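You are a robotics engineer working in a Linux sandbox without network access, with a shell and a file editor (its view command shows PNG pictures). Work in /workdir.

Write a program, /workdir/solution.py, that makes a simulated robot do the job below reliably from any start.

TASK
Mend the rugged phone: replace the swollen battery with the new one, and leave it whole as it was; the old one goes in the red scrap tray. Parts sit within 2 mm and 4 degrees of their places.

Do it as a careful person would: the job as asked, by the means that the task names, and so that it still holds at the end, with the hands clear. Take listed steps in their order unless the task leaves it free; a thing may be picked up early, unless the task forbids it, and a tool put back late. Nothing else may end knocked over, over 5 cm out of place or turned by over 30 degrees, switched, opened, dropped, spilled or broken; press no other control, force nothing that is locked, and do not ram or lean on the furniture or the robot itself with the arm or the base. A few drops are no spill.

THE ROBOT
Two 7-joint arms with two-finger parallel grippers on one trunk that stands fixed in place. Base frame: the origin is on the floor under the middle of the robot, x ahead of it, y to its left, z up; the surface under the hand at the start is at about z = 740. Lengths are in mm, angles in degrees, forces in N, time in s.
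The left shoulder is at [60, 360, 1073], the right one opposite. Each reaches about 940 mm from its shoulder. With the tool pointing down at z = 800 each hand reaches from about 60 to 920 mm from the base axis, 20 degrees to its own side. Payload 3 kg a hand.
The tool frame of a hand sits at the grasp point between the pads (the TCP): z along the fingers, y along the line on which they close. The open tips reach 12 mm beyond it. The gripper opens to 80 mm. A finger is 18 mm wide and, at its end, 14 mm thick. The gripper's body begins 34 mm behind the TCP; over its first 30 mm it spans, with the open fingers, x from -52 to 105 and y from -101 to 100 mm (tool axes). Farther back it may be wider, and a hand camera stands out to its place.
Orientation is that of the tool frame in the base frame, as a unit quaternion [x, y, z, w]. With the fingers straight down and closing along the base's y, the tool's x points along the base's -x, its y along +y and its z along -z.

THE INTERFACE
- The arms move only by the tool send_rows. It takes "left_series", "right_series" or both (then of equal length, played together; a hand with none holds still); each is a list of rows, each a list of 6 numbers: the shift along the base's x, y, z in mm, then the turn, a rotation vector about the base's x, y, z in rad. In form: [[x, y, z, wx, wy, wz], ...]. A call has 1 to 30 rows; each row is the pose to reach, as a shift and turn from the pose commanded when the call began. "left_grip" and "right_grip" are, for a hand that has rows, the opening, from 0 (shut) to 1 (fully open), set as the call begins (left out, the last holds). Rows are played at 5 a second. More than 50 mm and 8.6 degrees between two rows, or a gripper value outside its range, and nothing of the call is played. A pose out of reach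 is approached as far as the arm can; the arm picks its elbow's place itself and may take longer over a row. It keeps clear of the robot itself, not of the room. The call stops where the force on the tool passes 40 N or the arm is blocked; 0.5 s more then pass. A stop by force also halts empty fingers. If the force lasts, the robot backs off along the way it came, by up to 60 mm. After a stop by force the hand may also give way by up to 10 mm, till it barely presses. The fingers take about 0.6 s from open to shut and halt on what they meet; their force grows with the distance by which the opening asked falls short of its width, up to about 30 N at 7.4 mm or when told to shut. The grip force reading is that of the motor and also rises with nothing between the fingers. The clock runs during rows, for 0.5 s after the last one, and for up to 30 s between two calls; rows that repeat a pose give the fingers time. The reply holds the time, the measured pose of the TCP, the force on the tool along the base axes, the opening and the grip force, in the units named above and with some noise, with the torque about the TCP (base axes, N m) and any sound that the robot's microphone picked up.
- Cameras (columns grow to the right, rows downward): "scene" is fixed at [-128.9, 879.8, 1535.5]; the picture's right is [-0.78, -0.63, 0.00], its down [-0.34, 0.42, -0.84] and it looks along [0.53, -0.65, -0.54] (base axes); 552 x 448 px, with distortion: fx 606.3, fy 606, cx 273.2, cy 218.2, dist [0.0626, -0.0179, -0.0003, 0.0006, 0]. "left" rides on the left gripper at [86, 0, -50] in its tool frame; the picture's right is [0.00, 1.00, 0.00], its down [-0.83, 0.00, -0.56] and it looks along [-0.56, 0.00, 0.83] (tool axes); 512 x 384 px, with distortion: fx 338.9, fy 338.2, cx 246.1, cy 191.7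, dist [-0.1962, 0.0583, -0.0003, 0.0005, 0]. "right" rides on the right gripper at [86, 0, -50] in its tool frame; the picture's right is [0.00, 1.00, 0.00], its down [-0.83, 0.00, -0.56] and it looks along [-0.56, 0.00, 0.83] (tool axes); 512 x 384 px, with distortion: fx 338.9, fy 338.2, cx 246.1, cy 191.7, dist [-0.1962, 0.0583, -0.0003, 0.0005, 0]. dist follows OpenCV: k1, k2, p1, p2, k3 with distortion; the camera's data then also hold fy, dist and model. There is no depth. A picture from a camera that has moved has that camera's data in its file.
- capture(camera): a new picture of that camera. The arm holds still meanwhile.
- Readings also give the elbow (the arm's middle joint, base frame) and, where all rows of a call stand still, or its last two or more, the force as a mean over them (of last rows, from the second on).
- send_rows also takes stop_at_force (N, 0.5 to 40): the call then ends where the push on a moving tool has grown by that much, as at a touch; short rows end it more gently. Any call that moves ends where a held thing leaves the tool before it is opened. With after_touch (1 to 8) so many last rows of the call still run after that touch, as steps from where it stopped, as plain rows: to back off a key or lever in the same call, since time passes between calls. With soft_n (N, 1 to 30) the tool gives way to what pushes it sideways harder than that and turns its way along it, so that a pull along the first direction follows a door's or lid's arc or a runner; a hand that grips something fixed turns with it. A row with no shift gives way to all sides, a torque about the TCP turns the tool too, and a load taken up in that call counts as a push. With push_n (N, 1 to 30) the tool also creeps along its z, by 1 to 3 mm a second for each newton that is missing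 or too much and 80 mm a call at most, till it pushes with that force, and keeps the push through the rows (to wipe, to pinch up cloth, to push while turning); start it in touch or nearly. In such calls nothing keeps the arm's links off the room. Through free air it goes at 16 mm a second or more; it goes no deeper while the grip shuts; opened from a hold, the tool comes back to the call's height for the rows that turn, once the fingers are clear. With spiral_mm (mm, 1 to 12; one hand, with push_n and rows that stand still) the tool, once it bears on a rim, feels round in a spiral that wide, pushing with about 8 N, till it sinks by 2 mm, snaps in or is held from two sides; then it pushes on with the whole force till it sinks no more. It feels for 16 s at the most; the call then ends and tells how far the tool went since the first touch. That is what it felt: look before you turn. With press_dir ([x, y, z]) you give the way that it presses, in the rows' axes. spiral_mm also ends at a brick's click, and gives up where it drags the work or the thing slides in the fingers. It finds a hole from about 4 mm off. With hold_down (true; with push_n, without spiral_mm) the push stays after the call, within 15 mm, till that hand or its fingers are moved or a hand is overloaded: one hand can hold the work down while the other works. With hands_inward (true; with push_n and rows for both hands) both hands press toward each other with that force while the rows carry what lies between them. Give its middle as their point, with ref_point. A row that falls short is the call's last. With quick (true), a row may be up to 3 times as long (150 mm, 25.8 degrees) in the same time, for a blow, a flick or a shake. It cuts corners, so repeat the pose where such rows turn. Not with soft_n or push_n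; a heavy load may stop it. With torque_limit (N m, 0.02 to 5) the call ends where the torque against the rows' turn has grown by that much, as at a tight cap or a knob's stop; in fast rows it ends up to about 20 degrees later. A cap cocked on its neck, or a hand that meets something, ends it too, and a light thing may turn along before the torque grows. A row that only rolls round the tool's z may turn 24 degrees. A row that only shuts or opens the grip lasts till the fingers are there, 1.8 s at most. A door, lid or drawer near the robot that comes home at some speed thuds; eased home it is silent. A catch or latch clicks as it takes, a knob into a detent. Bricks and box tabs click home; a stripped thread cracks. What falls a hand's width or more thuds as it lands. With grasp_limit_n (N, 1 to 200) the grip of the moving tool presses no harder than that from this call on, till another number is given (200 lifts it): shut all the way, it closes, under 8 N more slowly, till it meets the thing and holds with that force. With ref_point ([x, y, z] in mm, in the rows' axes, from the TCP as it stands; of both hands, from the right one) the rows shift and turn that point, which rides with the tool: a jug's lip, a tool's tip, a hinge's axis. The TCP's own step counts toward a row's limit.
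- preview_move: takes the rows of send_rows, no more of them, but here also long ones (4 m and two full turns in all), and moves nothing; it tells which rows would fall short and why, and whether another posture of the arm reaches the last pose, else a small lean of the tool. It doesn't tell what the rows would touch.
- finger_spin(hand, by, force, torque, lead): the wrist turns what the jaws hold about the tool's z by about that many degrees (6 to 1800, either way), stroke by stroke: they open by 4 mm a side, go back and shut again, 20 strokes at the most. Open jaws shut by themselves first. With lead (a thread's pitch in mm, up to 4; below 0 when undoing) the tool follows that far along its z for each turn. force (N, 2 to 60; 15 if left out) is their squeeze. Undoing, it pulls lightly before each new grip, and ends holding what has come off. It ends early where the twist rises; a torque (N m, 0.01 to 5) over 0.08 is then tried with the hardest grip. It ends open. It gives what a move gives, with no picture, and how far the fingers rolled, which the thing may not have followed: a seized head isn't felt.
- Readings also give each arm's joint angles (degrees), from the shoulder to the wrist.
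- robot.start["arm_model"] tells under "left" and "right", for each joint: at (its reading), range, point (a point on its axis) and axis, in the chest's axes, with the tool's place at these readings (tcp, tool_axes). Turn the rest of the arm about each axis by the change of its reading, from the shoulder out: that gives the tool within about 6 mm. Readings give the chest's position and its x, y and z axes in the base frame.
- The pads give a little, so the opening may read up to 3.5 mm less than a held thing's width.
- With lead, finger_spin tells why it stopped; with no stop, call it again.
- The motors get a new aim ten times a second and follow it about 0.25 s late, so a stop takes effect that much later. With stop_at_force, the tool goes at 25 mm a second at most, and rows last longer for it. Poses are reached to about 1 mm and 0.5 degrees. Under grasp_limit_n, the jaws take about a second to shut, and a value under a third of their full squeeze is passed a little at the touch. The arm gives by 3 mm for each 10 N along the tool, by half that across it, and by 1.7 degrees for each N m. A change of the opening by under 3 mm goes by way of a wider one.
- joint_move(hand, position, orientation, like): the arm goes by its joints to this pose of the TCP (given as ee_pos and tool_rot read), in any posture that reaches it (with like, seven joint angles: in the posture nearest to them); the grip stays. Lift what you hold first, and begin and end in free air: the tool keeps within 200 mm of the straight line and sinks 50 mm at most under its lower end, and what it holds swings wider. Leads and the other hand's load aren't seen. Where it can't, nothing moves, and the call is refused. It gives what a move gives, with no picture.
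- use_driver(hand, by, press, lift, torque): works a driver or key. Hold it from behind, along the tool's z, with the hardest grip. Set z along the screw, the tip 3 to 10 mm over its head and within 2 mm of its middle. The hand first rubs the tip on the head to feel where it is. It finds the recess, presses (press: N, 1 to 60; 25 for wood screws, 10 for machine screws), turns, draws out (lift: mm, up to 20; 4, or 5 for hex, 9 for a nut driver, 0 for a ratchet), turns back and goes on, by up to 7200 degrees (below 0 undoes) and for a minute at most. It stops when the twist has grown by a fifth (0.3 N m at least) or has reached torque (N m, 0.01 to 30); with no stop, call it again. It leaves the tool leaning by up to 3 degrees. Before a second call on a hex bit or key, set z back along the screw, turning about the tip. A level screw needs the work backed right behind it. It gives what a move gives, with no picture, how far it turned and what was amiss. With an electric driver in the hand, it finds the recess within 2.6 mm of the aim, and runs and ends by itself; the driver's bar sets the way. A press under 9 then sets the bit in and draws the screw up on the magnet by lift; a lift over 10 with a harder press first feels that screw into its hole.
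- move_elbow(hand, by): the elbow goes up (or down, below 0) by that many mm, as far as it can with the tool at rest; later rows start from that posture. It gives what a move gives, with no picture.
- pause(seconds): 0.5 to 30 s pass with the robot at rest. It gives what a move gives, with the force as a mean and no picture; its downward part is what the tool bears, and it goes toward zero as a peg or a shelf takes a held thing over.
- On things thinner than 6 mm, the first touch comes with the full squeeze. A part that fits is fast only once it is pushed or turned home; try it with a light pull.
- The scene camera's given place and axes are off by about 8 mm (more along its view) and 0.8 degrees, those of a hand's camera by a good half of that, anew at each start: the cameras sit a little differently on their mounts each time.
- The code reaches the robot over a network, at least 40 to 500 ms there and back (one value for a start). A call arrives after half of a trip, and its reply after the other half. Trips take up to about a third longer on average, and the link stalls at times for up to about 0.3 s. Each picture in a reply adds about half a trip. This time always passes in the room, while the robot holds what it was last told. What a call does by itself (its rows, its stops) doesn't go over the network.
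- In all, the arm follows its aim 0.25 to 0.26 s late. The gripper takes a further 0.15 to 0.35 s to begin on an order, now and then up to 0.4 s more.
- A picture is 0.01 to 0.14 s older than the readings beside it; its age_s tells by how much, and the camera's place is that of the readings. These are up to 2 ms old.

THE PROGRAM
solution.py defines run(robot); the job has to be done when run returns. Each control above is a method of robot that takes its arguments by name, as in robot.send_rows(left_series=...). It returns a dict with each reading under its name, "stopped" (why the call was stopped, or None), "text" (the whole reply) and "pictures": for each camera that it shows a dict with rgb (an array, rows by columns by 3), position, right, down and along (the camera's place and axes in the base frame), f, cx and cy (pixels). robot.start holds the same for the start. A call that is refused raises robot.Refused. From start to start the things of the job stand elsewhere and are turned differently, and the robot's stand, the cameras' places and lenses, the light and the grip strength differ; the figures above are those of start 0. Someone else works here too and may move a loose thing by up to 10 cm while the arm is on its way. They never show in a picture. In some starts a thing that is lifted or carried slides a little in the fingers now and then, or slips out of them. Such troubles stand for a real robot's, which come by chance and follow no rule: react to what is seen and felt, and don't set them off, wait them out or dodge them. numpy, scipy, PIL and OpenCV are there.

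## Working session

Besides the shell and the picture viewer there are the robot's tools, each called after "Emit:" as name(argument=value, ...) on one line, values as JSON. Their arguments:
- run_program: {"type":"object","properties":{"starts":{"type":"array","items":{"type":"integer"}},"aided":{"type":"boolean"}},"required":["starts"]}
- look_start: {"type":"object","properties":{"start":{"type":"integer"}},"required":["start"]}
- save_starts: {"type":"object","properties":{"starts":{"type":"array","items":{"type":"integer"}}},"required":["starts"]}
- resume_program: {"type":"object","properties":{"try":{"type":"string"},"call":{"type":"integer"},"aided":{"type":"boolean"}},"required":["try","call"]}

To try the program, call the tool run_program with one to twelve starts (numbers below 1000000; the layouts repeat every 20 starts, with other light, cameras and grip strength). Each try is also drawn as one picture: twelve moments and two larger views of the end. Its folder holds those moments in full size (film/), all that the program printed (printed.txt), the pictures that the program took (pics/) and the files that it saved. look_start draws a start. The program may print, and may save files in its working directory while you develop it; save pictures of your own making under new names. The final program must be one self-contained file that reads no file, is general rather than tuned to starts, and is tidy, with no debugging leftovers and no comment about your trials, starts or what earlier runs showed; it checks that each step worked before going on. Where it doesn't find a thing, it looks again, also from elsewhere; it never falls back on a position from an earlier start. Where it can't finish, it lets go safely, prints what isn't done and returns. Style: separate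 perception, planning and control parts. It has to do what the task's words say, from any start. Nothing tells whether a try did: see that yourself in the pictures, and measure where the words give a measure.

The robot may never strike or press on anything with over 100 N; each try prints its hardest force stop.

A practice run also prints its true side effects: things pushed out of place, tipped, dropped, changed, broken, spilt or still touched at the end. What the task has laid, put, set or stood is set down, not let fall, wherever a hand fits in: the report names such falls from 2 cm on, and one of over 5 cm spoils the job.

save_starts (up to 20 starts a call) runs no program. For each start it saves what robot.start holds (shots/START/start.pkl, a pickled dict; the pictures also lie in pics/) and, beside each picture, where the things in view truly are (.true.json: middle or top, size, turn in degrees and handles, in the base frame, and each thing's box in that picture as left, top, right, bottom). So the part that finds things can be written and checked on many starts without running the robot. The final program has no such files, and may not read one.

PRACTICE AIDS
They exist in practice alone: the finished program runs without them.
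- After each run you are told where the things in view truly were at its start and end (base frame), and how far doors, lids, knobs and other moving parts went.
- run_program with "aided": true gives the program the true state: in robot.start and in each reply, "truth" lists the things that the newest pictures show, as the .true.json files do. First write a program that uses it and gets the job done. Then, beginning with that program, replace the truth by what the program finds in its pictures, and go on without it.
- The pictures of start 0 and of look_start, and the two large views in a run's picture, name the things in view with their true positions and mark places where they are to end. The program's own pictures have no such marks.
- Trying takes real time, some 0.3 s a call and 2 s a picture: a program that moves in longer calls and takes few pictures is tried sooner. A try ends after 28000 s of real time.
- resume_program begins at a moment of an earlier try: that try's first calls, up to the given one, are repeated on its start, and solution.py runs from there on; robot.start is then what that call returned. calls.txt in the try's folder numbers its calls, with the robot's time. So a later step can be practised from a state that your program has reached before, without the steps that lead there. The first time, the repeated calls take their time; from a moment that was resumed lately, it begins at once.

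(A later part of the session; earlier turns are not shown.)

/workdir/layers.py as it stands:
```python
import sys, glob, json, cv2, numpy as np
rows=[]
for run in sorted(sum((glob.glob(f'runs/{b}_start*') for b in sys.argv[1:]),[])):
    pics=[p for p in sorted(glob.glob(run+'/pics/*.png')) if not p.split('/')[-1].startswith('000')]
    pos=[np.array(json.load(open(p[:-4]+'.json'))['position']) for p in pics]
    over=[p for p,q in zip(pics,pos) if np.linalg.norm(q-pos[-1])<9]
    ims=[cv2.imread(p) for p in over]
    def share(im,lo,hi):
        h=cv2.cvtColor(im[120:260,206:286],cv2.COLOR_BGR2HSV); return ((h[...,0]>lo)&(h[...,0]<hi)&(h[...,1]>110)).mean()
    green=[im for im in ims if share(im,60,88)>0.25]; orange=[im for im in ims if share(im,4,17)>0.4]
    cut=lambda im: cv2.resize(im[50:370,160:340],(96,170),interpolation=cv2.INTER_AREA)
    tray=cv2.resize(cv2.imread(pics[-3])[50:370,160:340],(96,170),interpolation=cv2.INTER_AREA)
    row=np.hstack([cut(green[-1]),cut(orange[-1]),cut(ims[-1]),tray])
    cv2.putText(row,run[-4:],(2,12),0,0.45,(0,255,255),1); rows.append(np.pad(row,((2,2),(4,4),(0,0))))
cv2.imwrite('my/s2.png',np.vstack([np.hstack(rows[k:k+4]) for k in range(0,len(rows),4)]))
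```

View /workdir/my/s2.png

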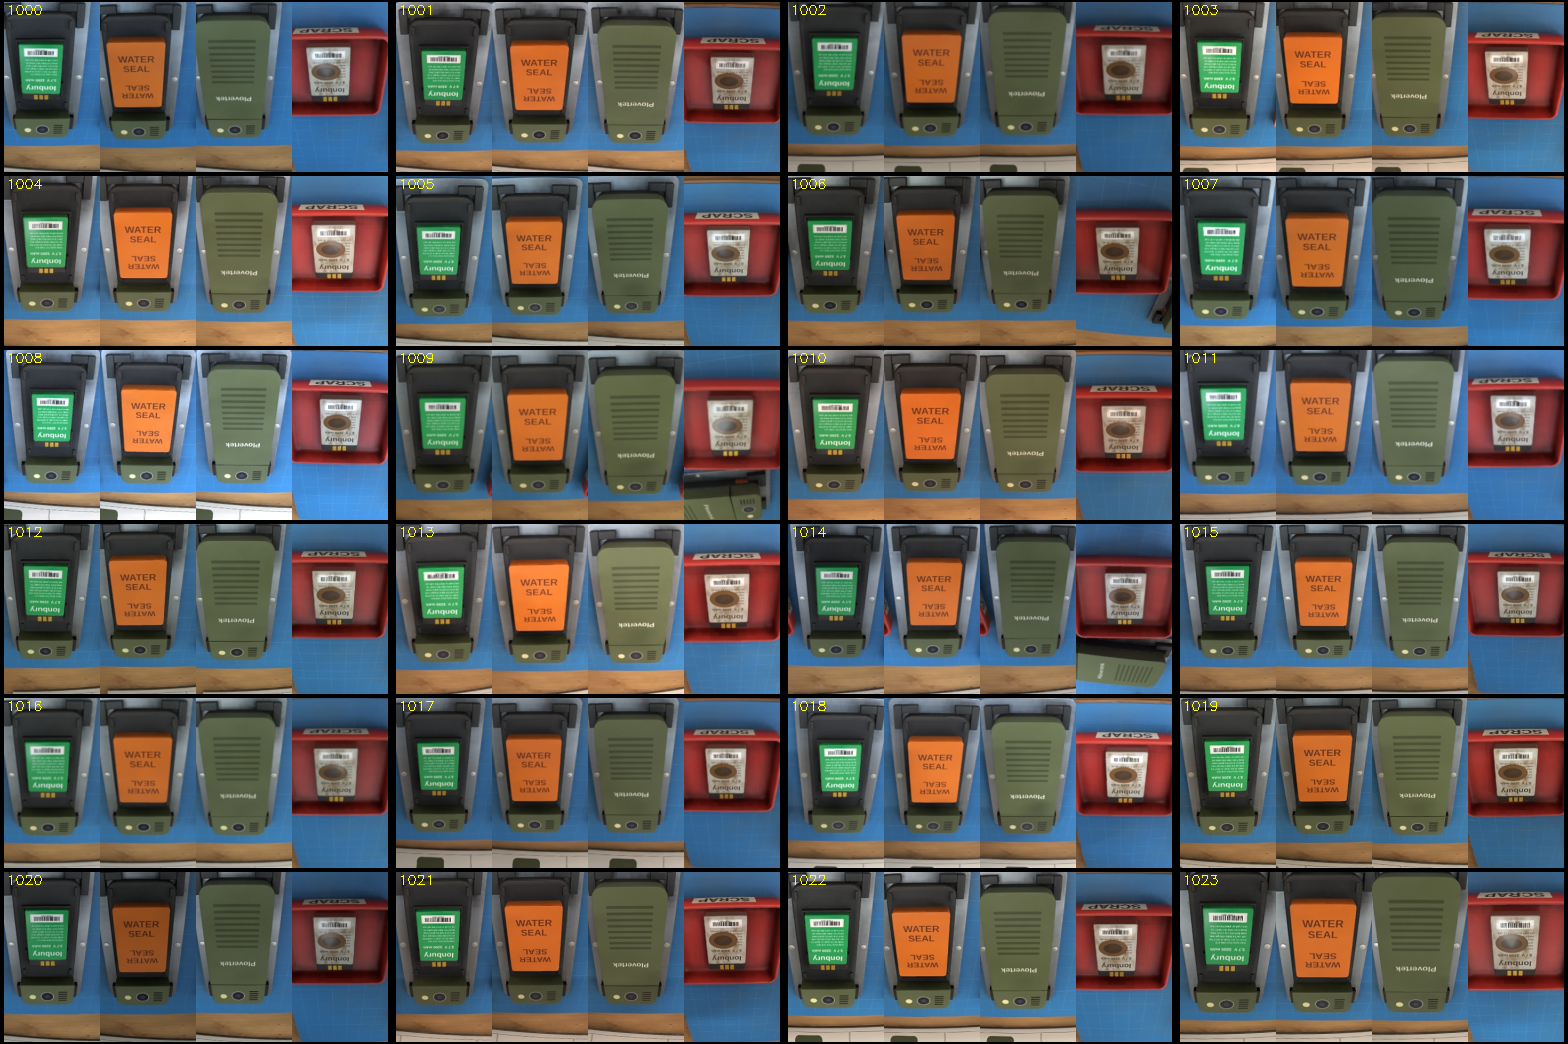

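Emit:
run_program(starts=[52024,61025,73026,84027,95028,106029,217030,328031,439032,540033,651034,762035])

```text
start 52024: the program ran to its end; ended at 243 s after 168 calls; force stops 0; side effects: none; picture: runs/048_start52024/film.png
truly, at the start (base frame, mm): new battery middle [403.0, 95.0, 762.0], turned -90.0 degrees; phone back cover middle [467.0, -25.0, 771.0], turned -90.0 degrees; scrap red top [401.0, -160.0, 753.0], turned -90.0 degrees; red scrap tray middle [401.0, -160.0, 760.0], turned -90.0 degrees; rugged phone middle [483.0, -25.0, 766.0], turned -90.0 degrees; phone repair board middle [473.0, -25.0, 750.0], turned -90.0 degrees; rugged phone leaflet middle [812.0, -63.0, 873.0], turned -96.0 degrees
truly, at the end (base frame, mm): phone back cover middle [467.0, -26.0, 771.0], turned -90.0 degrees; swollen battery middle [402.0, -160.0, 758.0], turned -90.0 degrees; scrap red top [401.0, -160.0, 753.0], turned -90.0 degrees
The phone is mended and closed; the swollen battery lies in the scrap tray.

start 61025: the program ran to its end; ended at 437 s after 216 calls; force stops 0; side effects: none; picture: runs/048_start61025/film.png
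truly, at the start (base frame, mm): new battery middle [403.0, 145.0, 762.0], turned -90.0 degrees; phone back cover middle [467.0, 25.0, 771.0], turned -90.0 degrees; scrap red top [401.0, -110.0, 753.0], turned -90.0 degrees; red scrap tray middle [401.0, -110.0, 760.0], turned -90.0 degrees; rugged phone leaflet middle [781.0, 138.0, 873.0], turned -97.0 degrees; rugged phone middle [483.0, 25.0, 766.0], turned -90.0 degrees; phone repair board middle [473.0, 25.0, 750.0], turned -90.0 degrees; red staff t-shirt middle [402.0, 531.0, 782.0]
truly, at the end (base frame, mm): phone back cover middle [467.0, 25.0, 771.0], turned -90.0 degrees; swollen battery middle [401.0, -113.0, 758.0], turned -90.0 degrees; scrap red top [400.0, -110.0, 753.0], turned -90.0 degrees; red staff t-shirt middle [402.0, 531.0, 782.0]
Trying again: the swollen battery is not in the fingers.
The phone is mended and closed; the swollen battery lies in the scrap tray.

start 73026: the program ran to its end; ended at 279 s after 168 calls; force stops 0; side effects: none; picture: runs/048_start73026/film.png
truly, at the start (base frame, mm): new battery middle [503.0, 195.0, 762.0], turned -90.0 degrees; phone back cover middle [567.0, 75.0, 771.0], turned -90.0 degrees; scrap red top [557.0, -24.0, 753.0], turned 100.0 degrees; red scrap tray middle [557.0, -24.0, 760.0], turned 100.0 degrees; rugged phone middle [583.0, 75.0, 766.0], turned -90.0 degrees; red staff t-shirt middle [502.0, 581.0, 782.0]; phone repair board middle [573.0, 75.0, 750.0], turned -90.0 degrees; rugged phone leaflet middle [905.0, 54.0, 873.0], turned -87.0 degrees
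truly, at the end (base frame, mm): phone back cover middle [567.0, 75.0, 771.0], turned -89.0 degrees; swollen battery middle [556.0, -25.0, 758.0], turned -80.0 degrees; scrap red top [557.0, -26.0, 753.0], turned 100.0 degrees; red staff t-shirt middle [502.0, 581.0, 782.0]
The phone is mended and closed; the swollen battery lies in the scrap tray.

start 84027: the program ran to its end; ended at 316 s after 164 calls; force stops 0; side effects: none; picture: runs/048_start84027/film.png
truly, at the start (base frame, mm): new battery middle [403.0, 95.0, 762.0], turned -90.0 degrees; phone back cover middle [467.0, -25.0, 771.0], turned -90.0 degrees; scrap red top [401.0, -160.0, 753.0], turned -90.0 degrees; rugged phone leaflet middle [779.0, 90.0, 873.0], turned -77.0 degrees; red scrap tray middle [401.0, -160.0, 760.0], turned -90.0 degrees; rugged phone middle [483.0, -25.0, 766.0], turned -90.0 degrees; phone repair board middle [473.0, -25.0, 750.0], turned -90.0 degrees; red staff t-shirt middle [402.0, 481.0, 782.0]
truly, at the end (base frame, mm): phone back cover middle [467.0, -26.0, 771.0], turned -90.0 degrees; swollen battery middle [401.0, -162.0, 758.0], turned -90.0 degrees; scrap red top [401.0, -160.0, 753.0], turned -90.0 degrees; red staff t-shirt middle [402.0, 481.0, 782.0]
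The phone is mended and closed; the swollen battery lies in the scrap tray.

start 95028: the program ran to its end; ended at 313 s after 165 calls; force stops 0; side effects: none; picture: runs/048_start95028/film.png
truly, at the start (base frame, mm): new battery middle [403.0, 45.0, 762.0], turned -90.0 degrees; phone back cover middle [467.0, -75.0, 771.0], turned -90.0 degrees; scrap red top [401.0, -210.0, 753.0], turned -90.0 degrees; rugged phone leaflet middle [758.0, -19.0, 873.0], turned -97.0 degrees; red scrap tray middle [401.0, -210.0, 760.0], turned -90.0 degrees; rugged phone middle [483.0, -75.0, 766.0], turned -90.0 degrees; phone repair board middle [473.0, -75.0, 750.0], turned -90.0 degrees
truly, at the end (base frame, mm): phone back cover middle [467.0, -75.0, 771.0], turned -90.0 degrees; swollen battery middle [401.0, -209.0, 758.0], turned -90.0 degrees; scrap red top [401.0, -210.0, 753.0], turned -90.0 degrees
The phone is mended and closed; the swollen battery lies in the scrap tray.

start 106029: the program ran to its end; ended at 265 s after 165 calls; force stops 0; side effects: none; picture: runs/048_start106029/film.png
truly, at the start (base frame, mm): new battery middle [453.0, 245.0, 762.0], turned -90.0 degrees; phone back cover middle [517.0, 125.0, 771.0], turned -90.0 degrees; scrap red top [580.0, 228.0, 753.0], turned -8.0 degrees; rugged phone middle [533.0, 125.0, 766.0], turned -90.0 degrees; phone repair board middle [523.0, 125.0, 750.0], turned -90.0 degrees; red scrap tray middle [580.0, 228.0, 760.0], turned -8.0 degrees; red staff t-shirt middle [452.0, 631.0, 782.0]; rugged phone leaflet middle [848.0, 173.0, 873.0], turned -94.0 degrees
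truly, at the end (base frame, mm): phone back cover middle [517.0, 125.0, 771.0], turned -90.0 degrees; swollen battery middle [579.0, 229.0, 758.0], turned 172.0 degrees; scrap red top [580.0, 228.0, 753.0], turned -8.0 degrees; red staff t-shirt middle [452.0, 631.0, 782.0]
The phone is mended and closed; the swollen battery lies in the scrap tray.

start 217030: the program ran to its end; ended at 255 s after 166 calls; force stops 0; side effects: none; picture: runs/048_start217030/film.png
truly, at the start (base frame, mm): new battery middle [453.0, 195.0, 762.0], turned -90.0 degrees; phone back cover middle [517.0, 75.0, 771.0], turned -90.0 degrees; scrap red top [451.0, -60.0, 753.0], turned -90.0 degrees; rugged phone middle [533.0, 75.0, 766.0], turned -90.0 degrees; phone repair board middle [523.0, 75.0, 750.0], turned -90.0 degrees; red scrap tray middle [451.0, -60.0, 760.0], turned -90.0 degrees; rugged phone leaflet middle [875.0, 112.0, 873.0], turned -89.0 degrees; red staff t-shirt middle [452.0, 581.0, 782.0]
truly, at the end (base frame, mm): phone back cover middle [517.0, 75.0, 771.0], turned -90.0 degrees; swollen battery middle [451.0, -61.0, 758.0], turned -90.0 degrees; scrap red top [451.0, -61.0, 753.0], turned -90.0 degrees
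The phone is mended and closed; the swollen battery lies in the scrap tray.

start 328031: the program ran to its end; ended at 253 s after 165 calls; force stops 0; side effects: none; picture: runs/048_start328031/film.png
truly, at the start (base frame, mm): new battery middle [453.0, 145.0, 762.0], turned -90.0 degrees; phone back cover middle [517.0, 25.0, 771.0], turned -90.0 degrees; scrap red top [451.0, -110.0, 753.0], turned -90.0 degrees; rugged phone middle [533.0, 25.0, 766.0], turned -90.0 degrees; phone repair board middle [523.0, 25.0, 750.0], turned -90.0 degrees; red scrap tray middle [451.0, -110.0, 760.0], turned -90.0 degrees; rugged phone leaflet middle [819.0, 108.0, 873.0], turned -86.0 degrees; red staff t-shirt middle [452.0, 531.0, 782.0]
truly, at the end (base frame, mm): phone back cover middle [517.0, 26.0, 771.0], turned -90.0 degrees; swollen battery middle [452.0, -110.0, 758.0], turned -90.0 degrees; scrap red top [451.0, -110.0, 753.0], turned -90.0 degrees
The phone is mended and closed; the swollen battery lies in the scrap tray.

start 439032: the program ran to its end; ended at 259 s after 166 calls; force stops 0; side effects: none; picture: runs/048_start439032/film.png
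truly, at the start (base frame, mm): new battery middle [403.0, 245.0, 762.0], turned -90.0 degrees; phone back cover middle [467.0, 125.0, 771.0], turned -90.0 degrees; scrap red top [401.0, -10.0, 753.0], turned -90.0 degrees; rugged phone leaflet middle [773.0, 280.0, 873.0], turned -86.0 degrees; rugged phone middle [483.0, 125.0, 766.0], turned -90.0 degrees; phone repair board middle [473.0, 125.0, 750.0], turned -90.0 degrees; red staff t-shirt middle [402.0, 631.0, 782.0]; red scrap tray middle [401.0, -10.0, 760.0], turned -90.0 degrees
truly, at the end (base frame, mm): phone back cover middle [467.0, 125.0, 771.0], turned -90.0 degrees; swollen battery middle [401.0, -10.0, 758.0], turned -90.0 degrees; scrap red top [401.0, -10.0, 753.0], turned -90.0 degrees; red staff t-shirt middle [402.0, 631.0, 782.0]
The phone is mended and closed; the swollen battery lies in the scrap tray.

start 540033: the program ran to its end; ended at 301 s after 174 calls; force stops 0; side effects: none; picture: runs/048_start540033/film.png
truly, at the start (base frame, mm): new battery middle [453.0, 195.0, 762.0], turned -90.0 degrees; phone back cover middle [517.0, 75.0, 771.0], turned -90.0 degrees; scrap red top [451.0, -60.0, 753.0], turned -90.0 degrees; red scrap tray middle [451.0, -60.0, 760.0], turned -90.0 degrees; rugged phone middle [533.0, 75.0, 766.0], turned -90.0 degrees; phone repair board middle [523.0, 75.0, 750.0], turned -90.0 degrees; red staff t-shirt middle [452.0, 581.0, 782.0]; rugged phone leaflet middle [824.0, 175.0, 873.0], turned -77.0 degrees
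truly, at the end (base frame, mm): phone back cover middle [517.0, 75.0, 771.0], turned -90.0 degrees; swollen battery middle [452.0, -60.0, 758.0], turned -90.0 degrees; scrap red top [451.0, -60.0, 753.0], turned -90.0 degrees
The phone is mended and closed; the swollen battery lies in the scrap tray.

start 651034: the program ran to its end; ended at 261 s after 167 calls; force stops 0; side effects: none; picture: runs/048_start651034/film.png
truly, at the start (base frame, mm): new battery middle [453.0, 95.0, 762.0], turned -90.0 degrees; phone back cover middle [517.0, -25.0, 771.0], turned -90.0 degrees; scrap red top [528.0, -120.0, 753.0], turned -171.0 degrees; red scrap tray middle [528.0, -120.0, 760.0], turned -171.0 degrees; rugged phone middle [533.0, -25.0, 766.0], turned -90.0 degrees; phone repair board middle [523.0, -25.0, 750.0], turned -90.0 degrees; red staff t-shirt middle [452.0, 481.0, 782.0]; rugged phone leaflet middle [840.0, 62.0, 873.0], turned -81.0 degrees
truly, at the end (base frame, mm): new battery middle [517.0, -25.0, 769.0], turned -90.0 degrees; phone back cover middle [517.0, -25.0, 771.0], turned -89.0 degrees; swollen battery middle [526.0, -112.0, 758.0], turned 9.0 degrees; scrap red top [528.0, -120.0, 753.0], turned -171.0 degrees; red staff t-shirt middle [452.0, 481.0, 782.0]
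The phone is mended and closed; the swollen battery lies in the scrap tray.

start 762035: the program ran to its end; ended at 280 s after 165 calls; force stops 0; side effects: none; picture: runs/048_start762035/film.png
truly, at the start (base frame, mm): new battery middle [403.0, 145.0, 762.0], turned -90.0 degrees; phone back cover middle [467.0, 25.0, 771.0], turned -90.0 degrees; scrap red top [401.0, -110.0, 753.0], turned -90.0 degrees; red scrap tray middle [401.0, -110.0, 760.0], turned -90.0 degrees; rugged phone middle [483.0, 25.0, 766.0], turned -90.0 degrees; phone repair board middle [473.0, 25.0, 750.0], turned -90.0 degrees; rugged phone leaflet middle [794.0, -32.0, 873.0], turned -88.0 degrees; red staff t-shirt middle [402.0, 531.0, 782.0]
truly, at the end (base frame, mm): phone back cover middle [467.0, 25.0, 771.0], turned -90.0 degrees; swollen battery middle [401.0, -111.0, 758.0], turned -90.0 degrees; scrap red top [401.0, -110.0, 753.0], turned -90.0 degrees; red staff t-shirt middle [402.0, 531.0, 782.0]
The phone is mended and closed; the swollen battery lies in the scrap tray.
```

```bash
cd /workdir && python layers.py 048 && md5sum solution.py runs/041_start1000/solution.py runs/048_start762035/solution.py && grep -n -i -E "open\(|pickle|truth|\.json|imread|imwrite|trial|debug|start [0-9]|TODO" solution.py; grep -c "" solution.py; grep -n "print(" solution.py; cat runs/04[178]_start*/printed.txt | sort | uniq -c; grep -l "Trying again" runs/04[178]_start*/printed.txt
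```

```text
767349c58dc599e74e4d137db792417d  solution.py
767349c58dc599e74e4d137db792417d  runs/041_start1000/solution.py
767349c58dc599e74e4d137db792417d  runs/048_start762035/solution.py
1660
890:def footprint(thing, pose, margin=0.0):
913:    return pose.tilt > 8 or any(overlap(footprint(part, pose, -3), footprint(other, scene.poses[other]))
1034:    taken = [footprint(thing, scene.poses[thing]) for thing in (PHONE, TRAY, *scene.loose) if thing is not part]
1035:    ways = [footprint(NEW_BATTERY, Pose.level(*(phone.p + share * (scene.poses[end].p - phone.p)), phone.yaw))
1048:        room = footprint(part, pose, margin)
1639:                print(f"Trying again: {mishap}.")
1655:        print("The phone is mended and closed; the swollen battery lies in the scrap tray.")
1657:        print(f"Stopped: {trouble}. Still to do: {'; '.join(repair.undone()) or 'a last check'}.")
     36 The phone is mended and closed; the swollen battery lies in the scrap tray.
      1 Trying again: the new battery is not in the fingers.
      4 Trying again: the swollen battery is not in the fingers.
runs/041_start1001/printed.txt
runs/041_start1003/printed.txt
runs/048_start61025/printed.txt
```

View /workdir/my/s2.png

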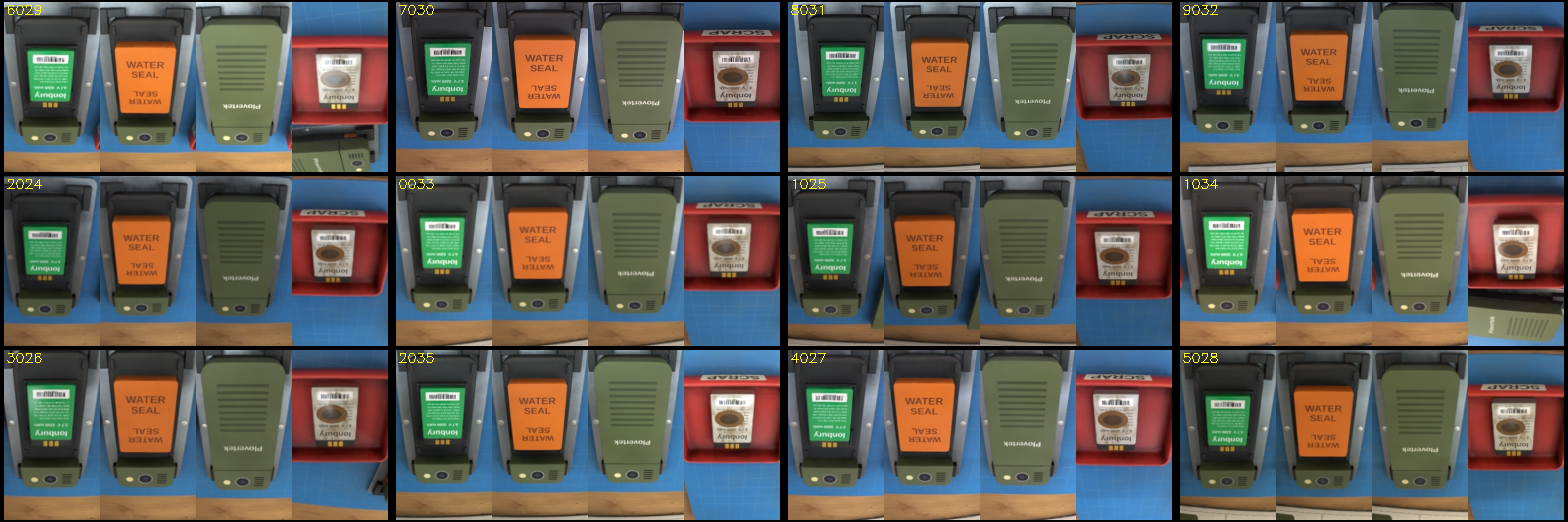

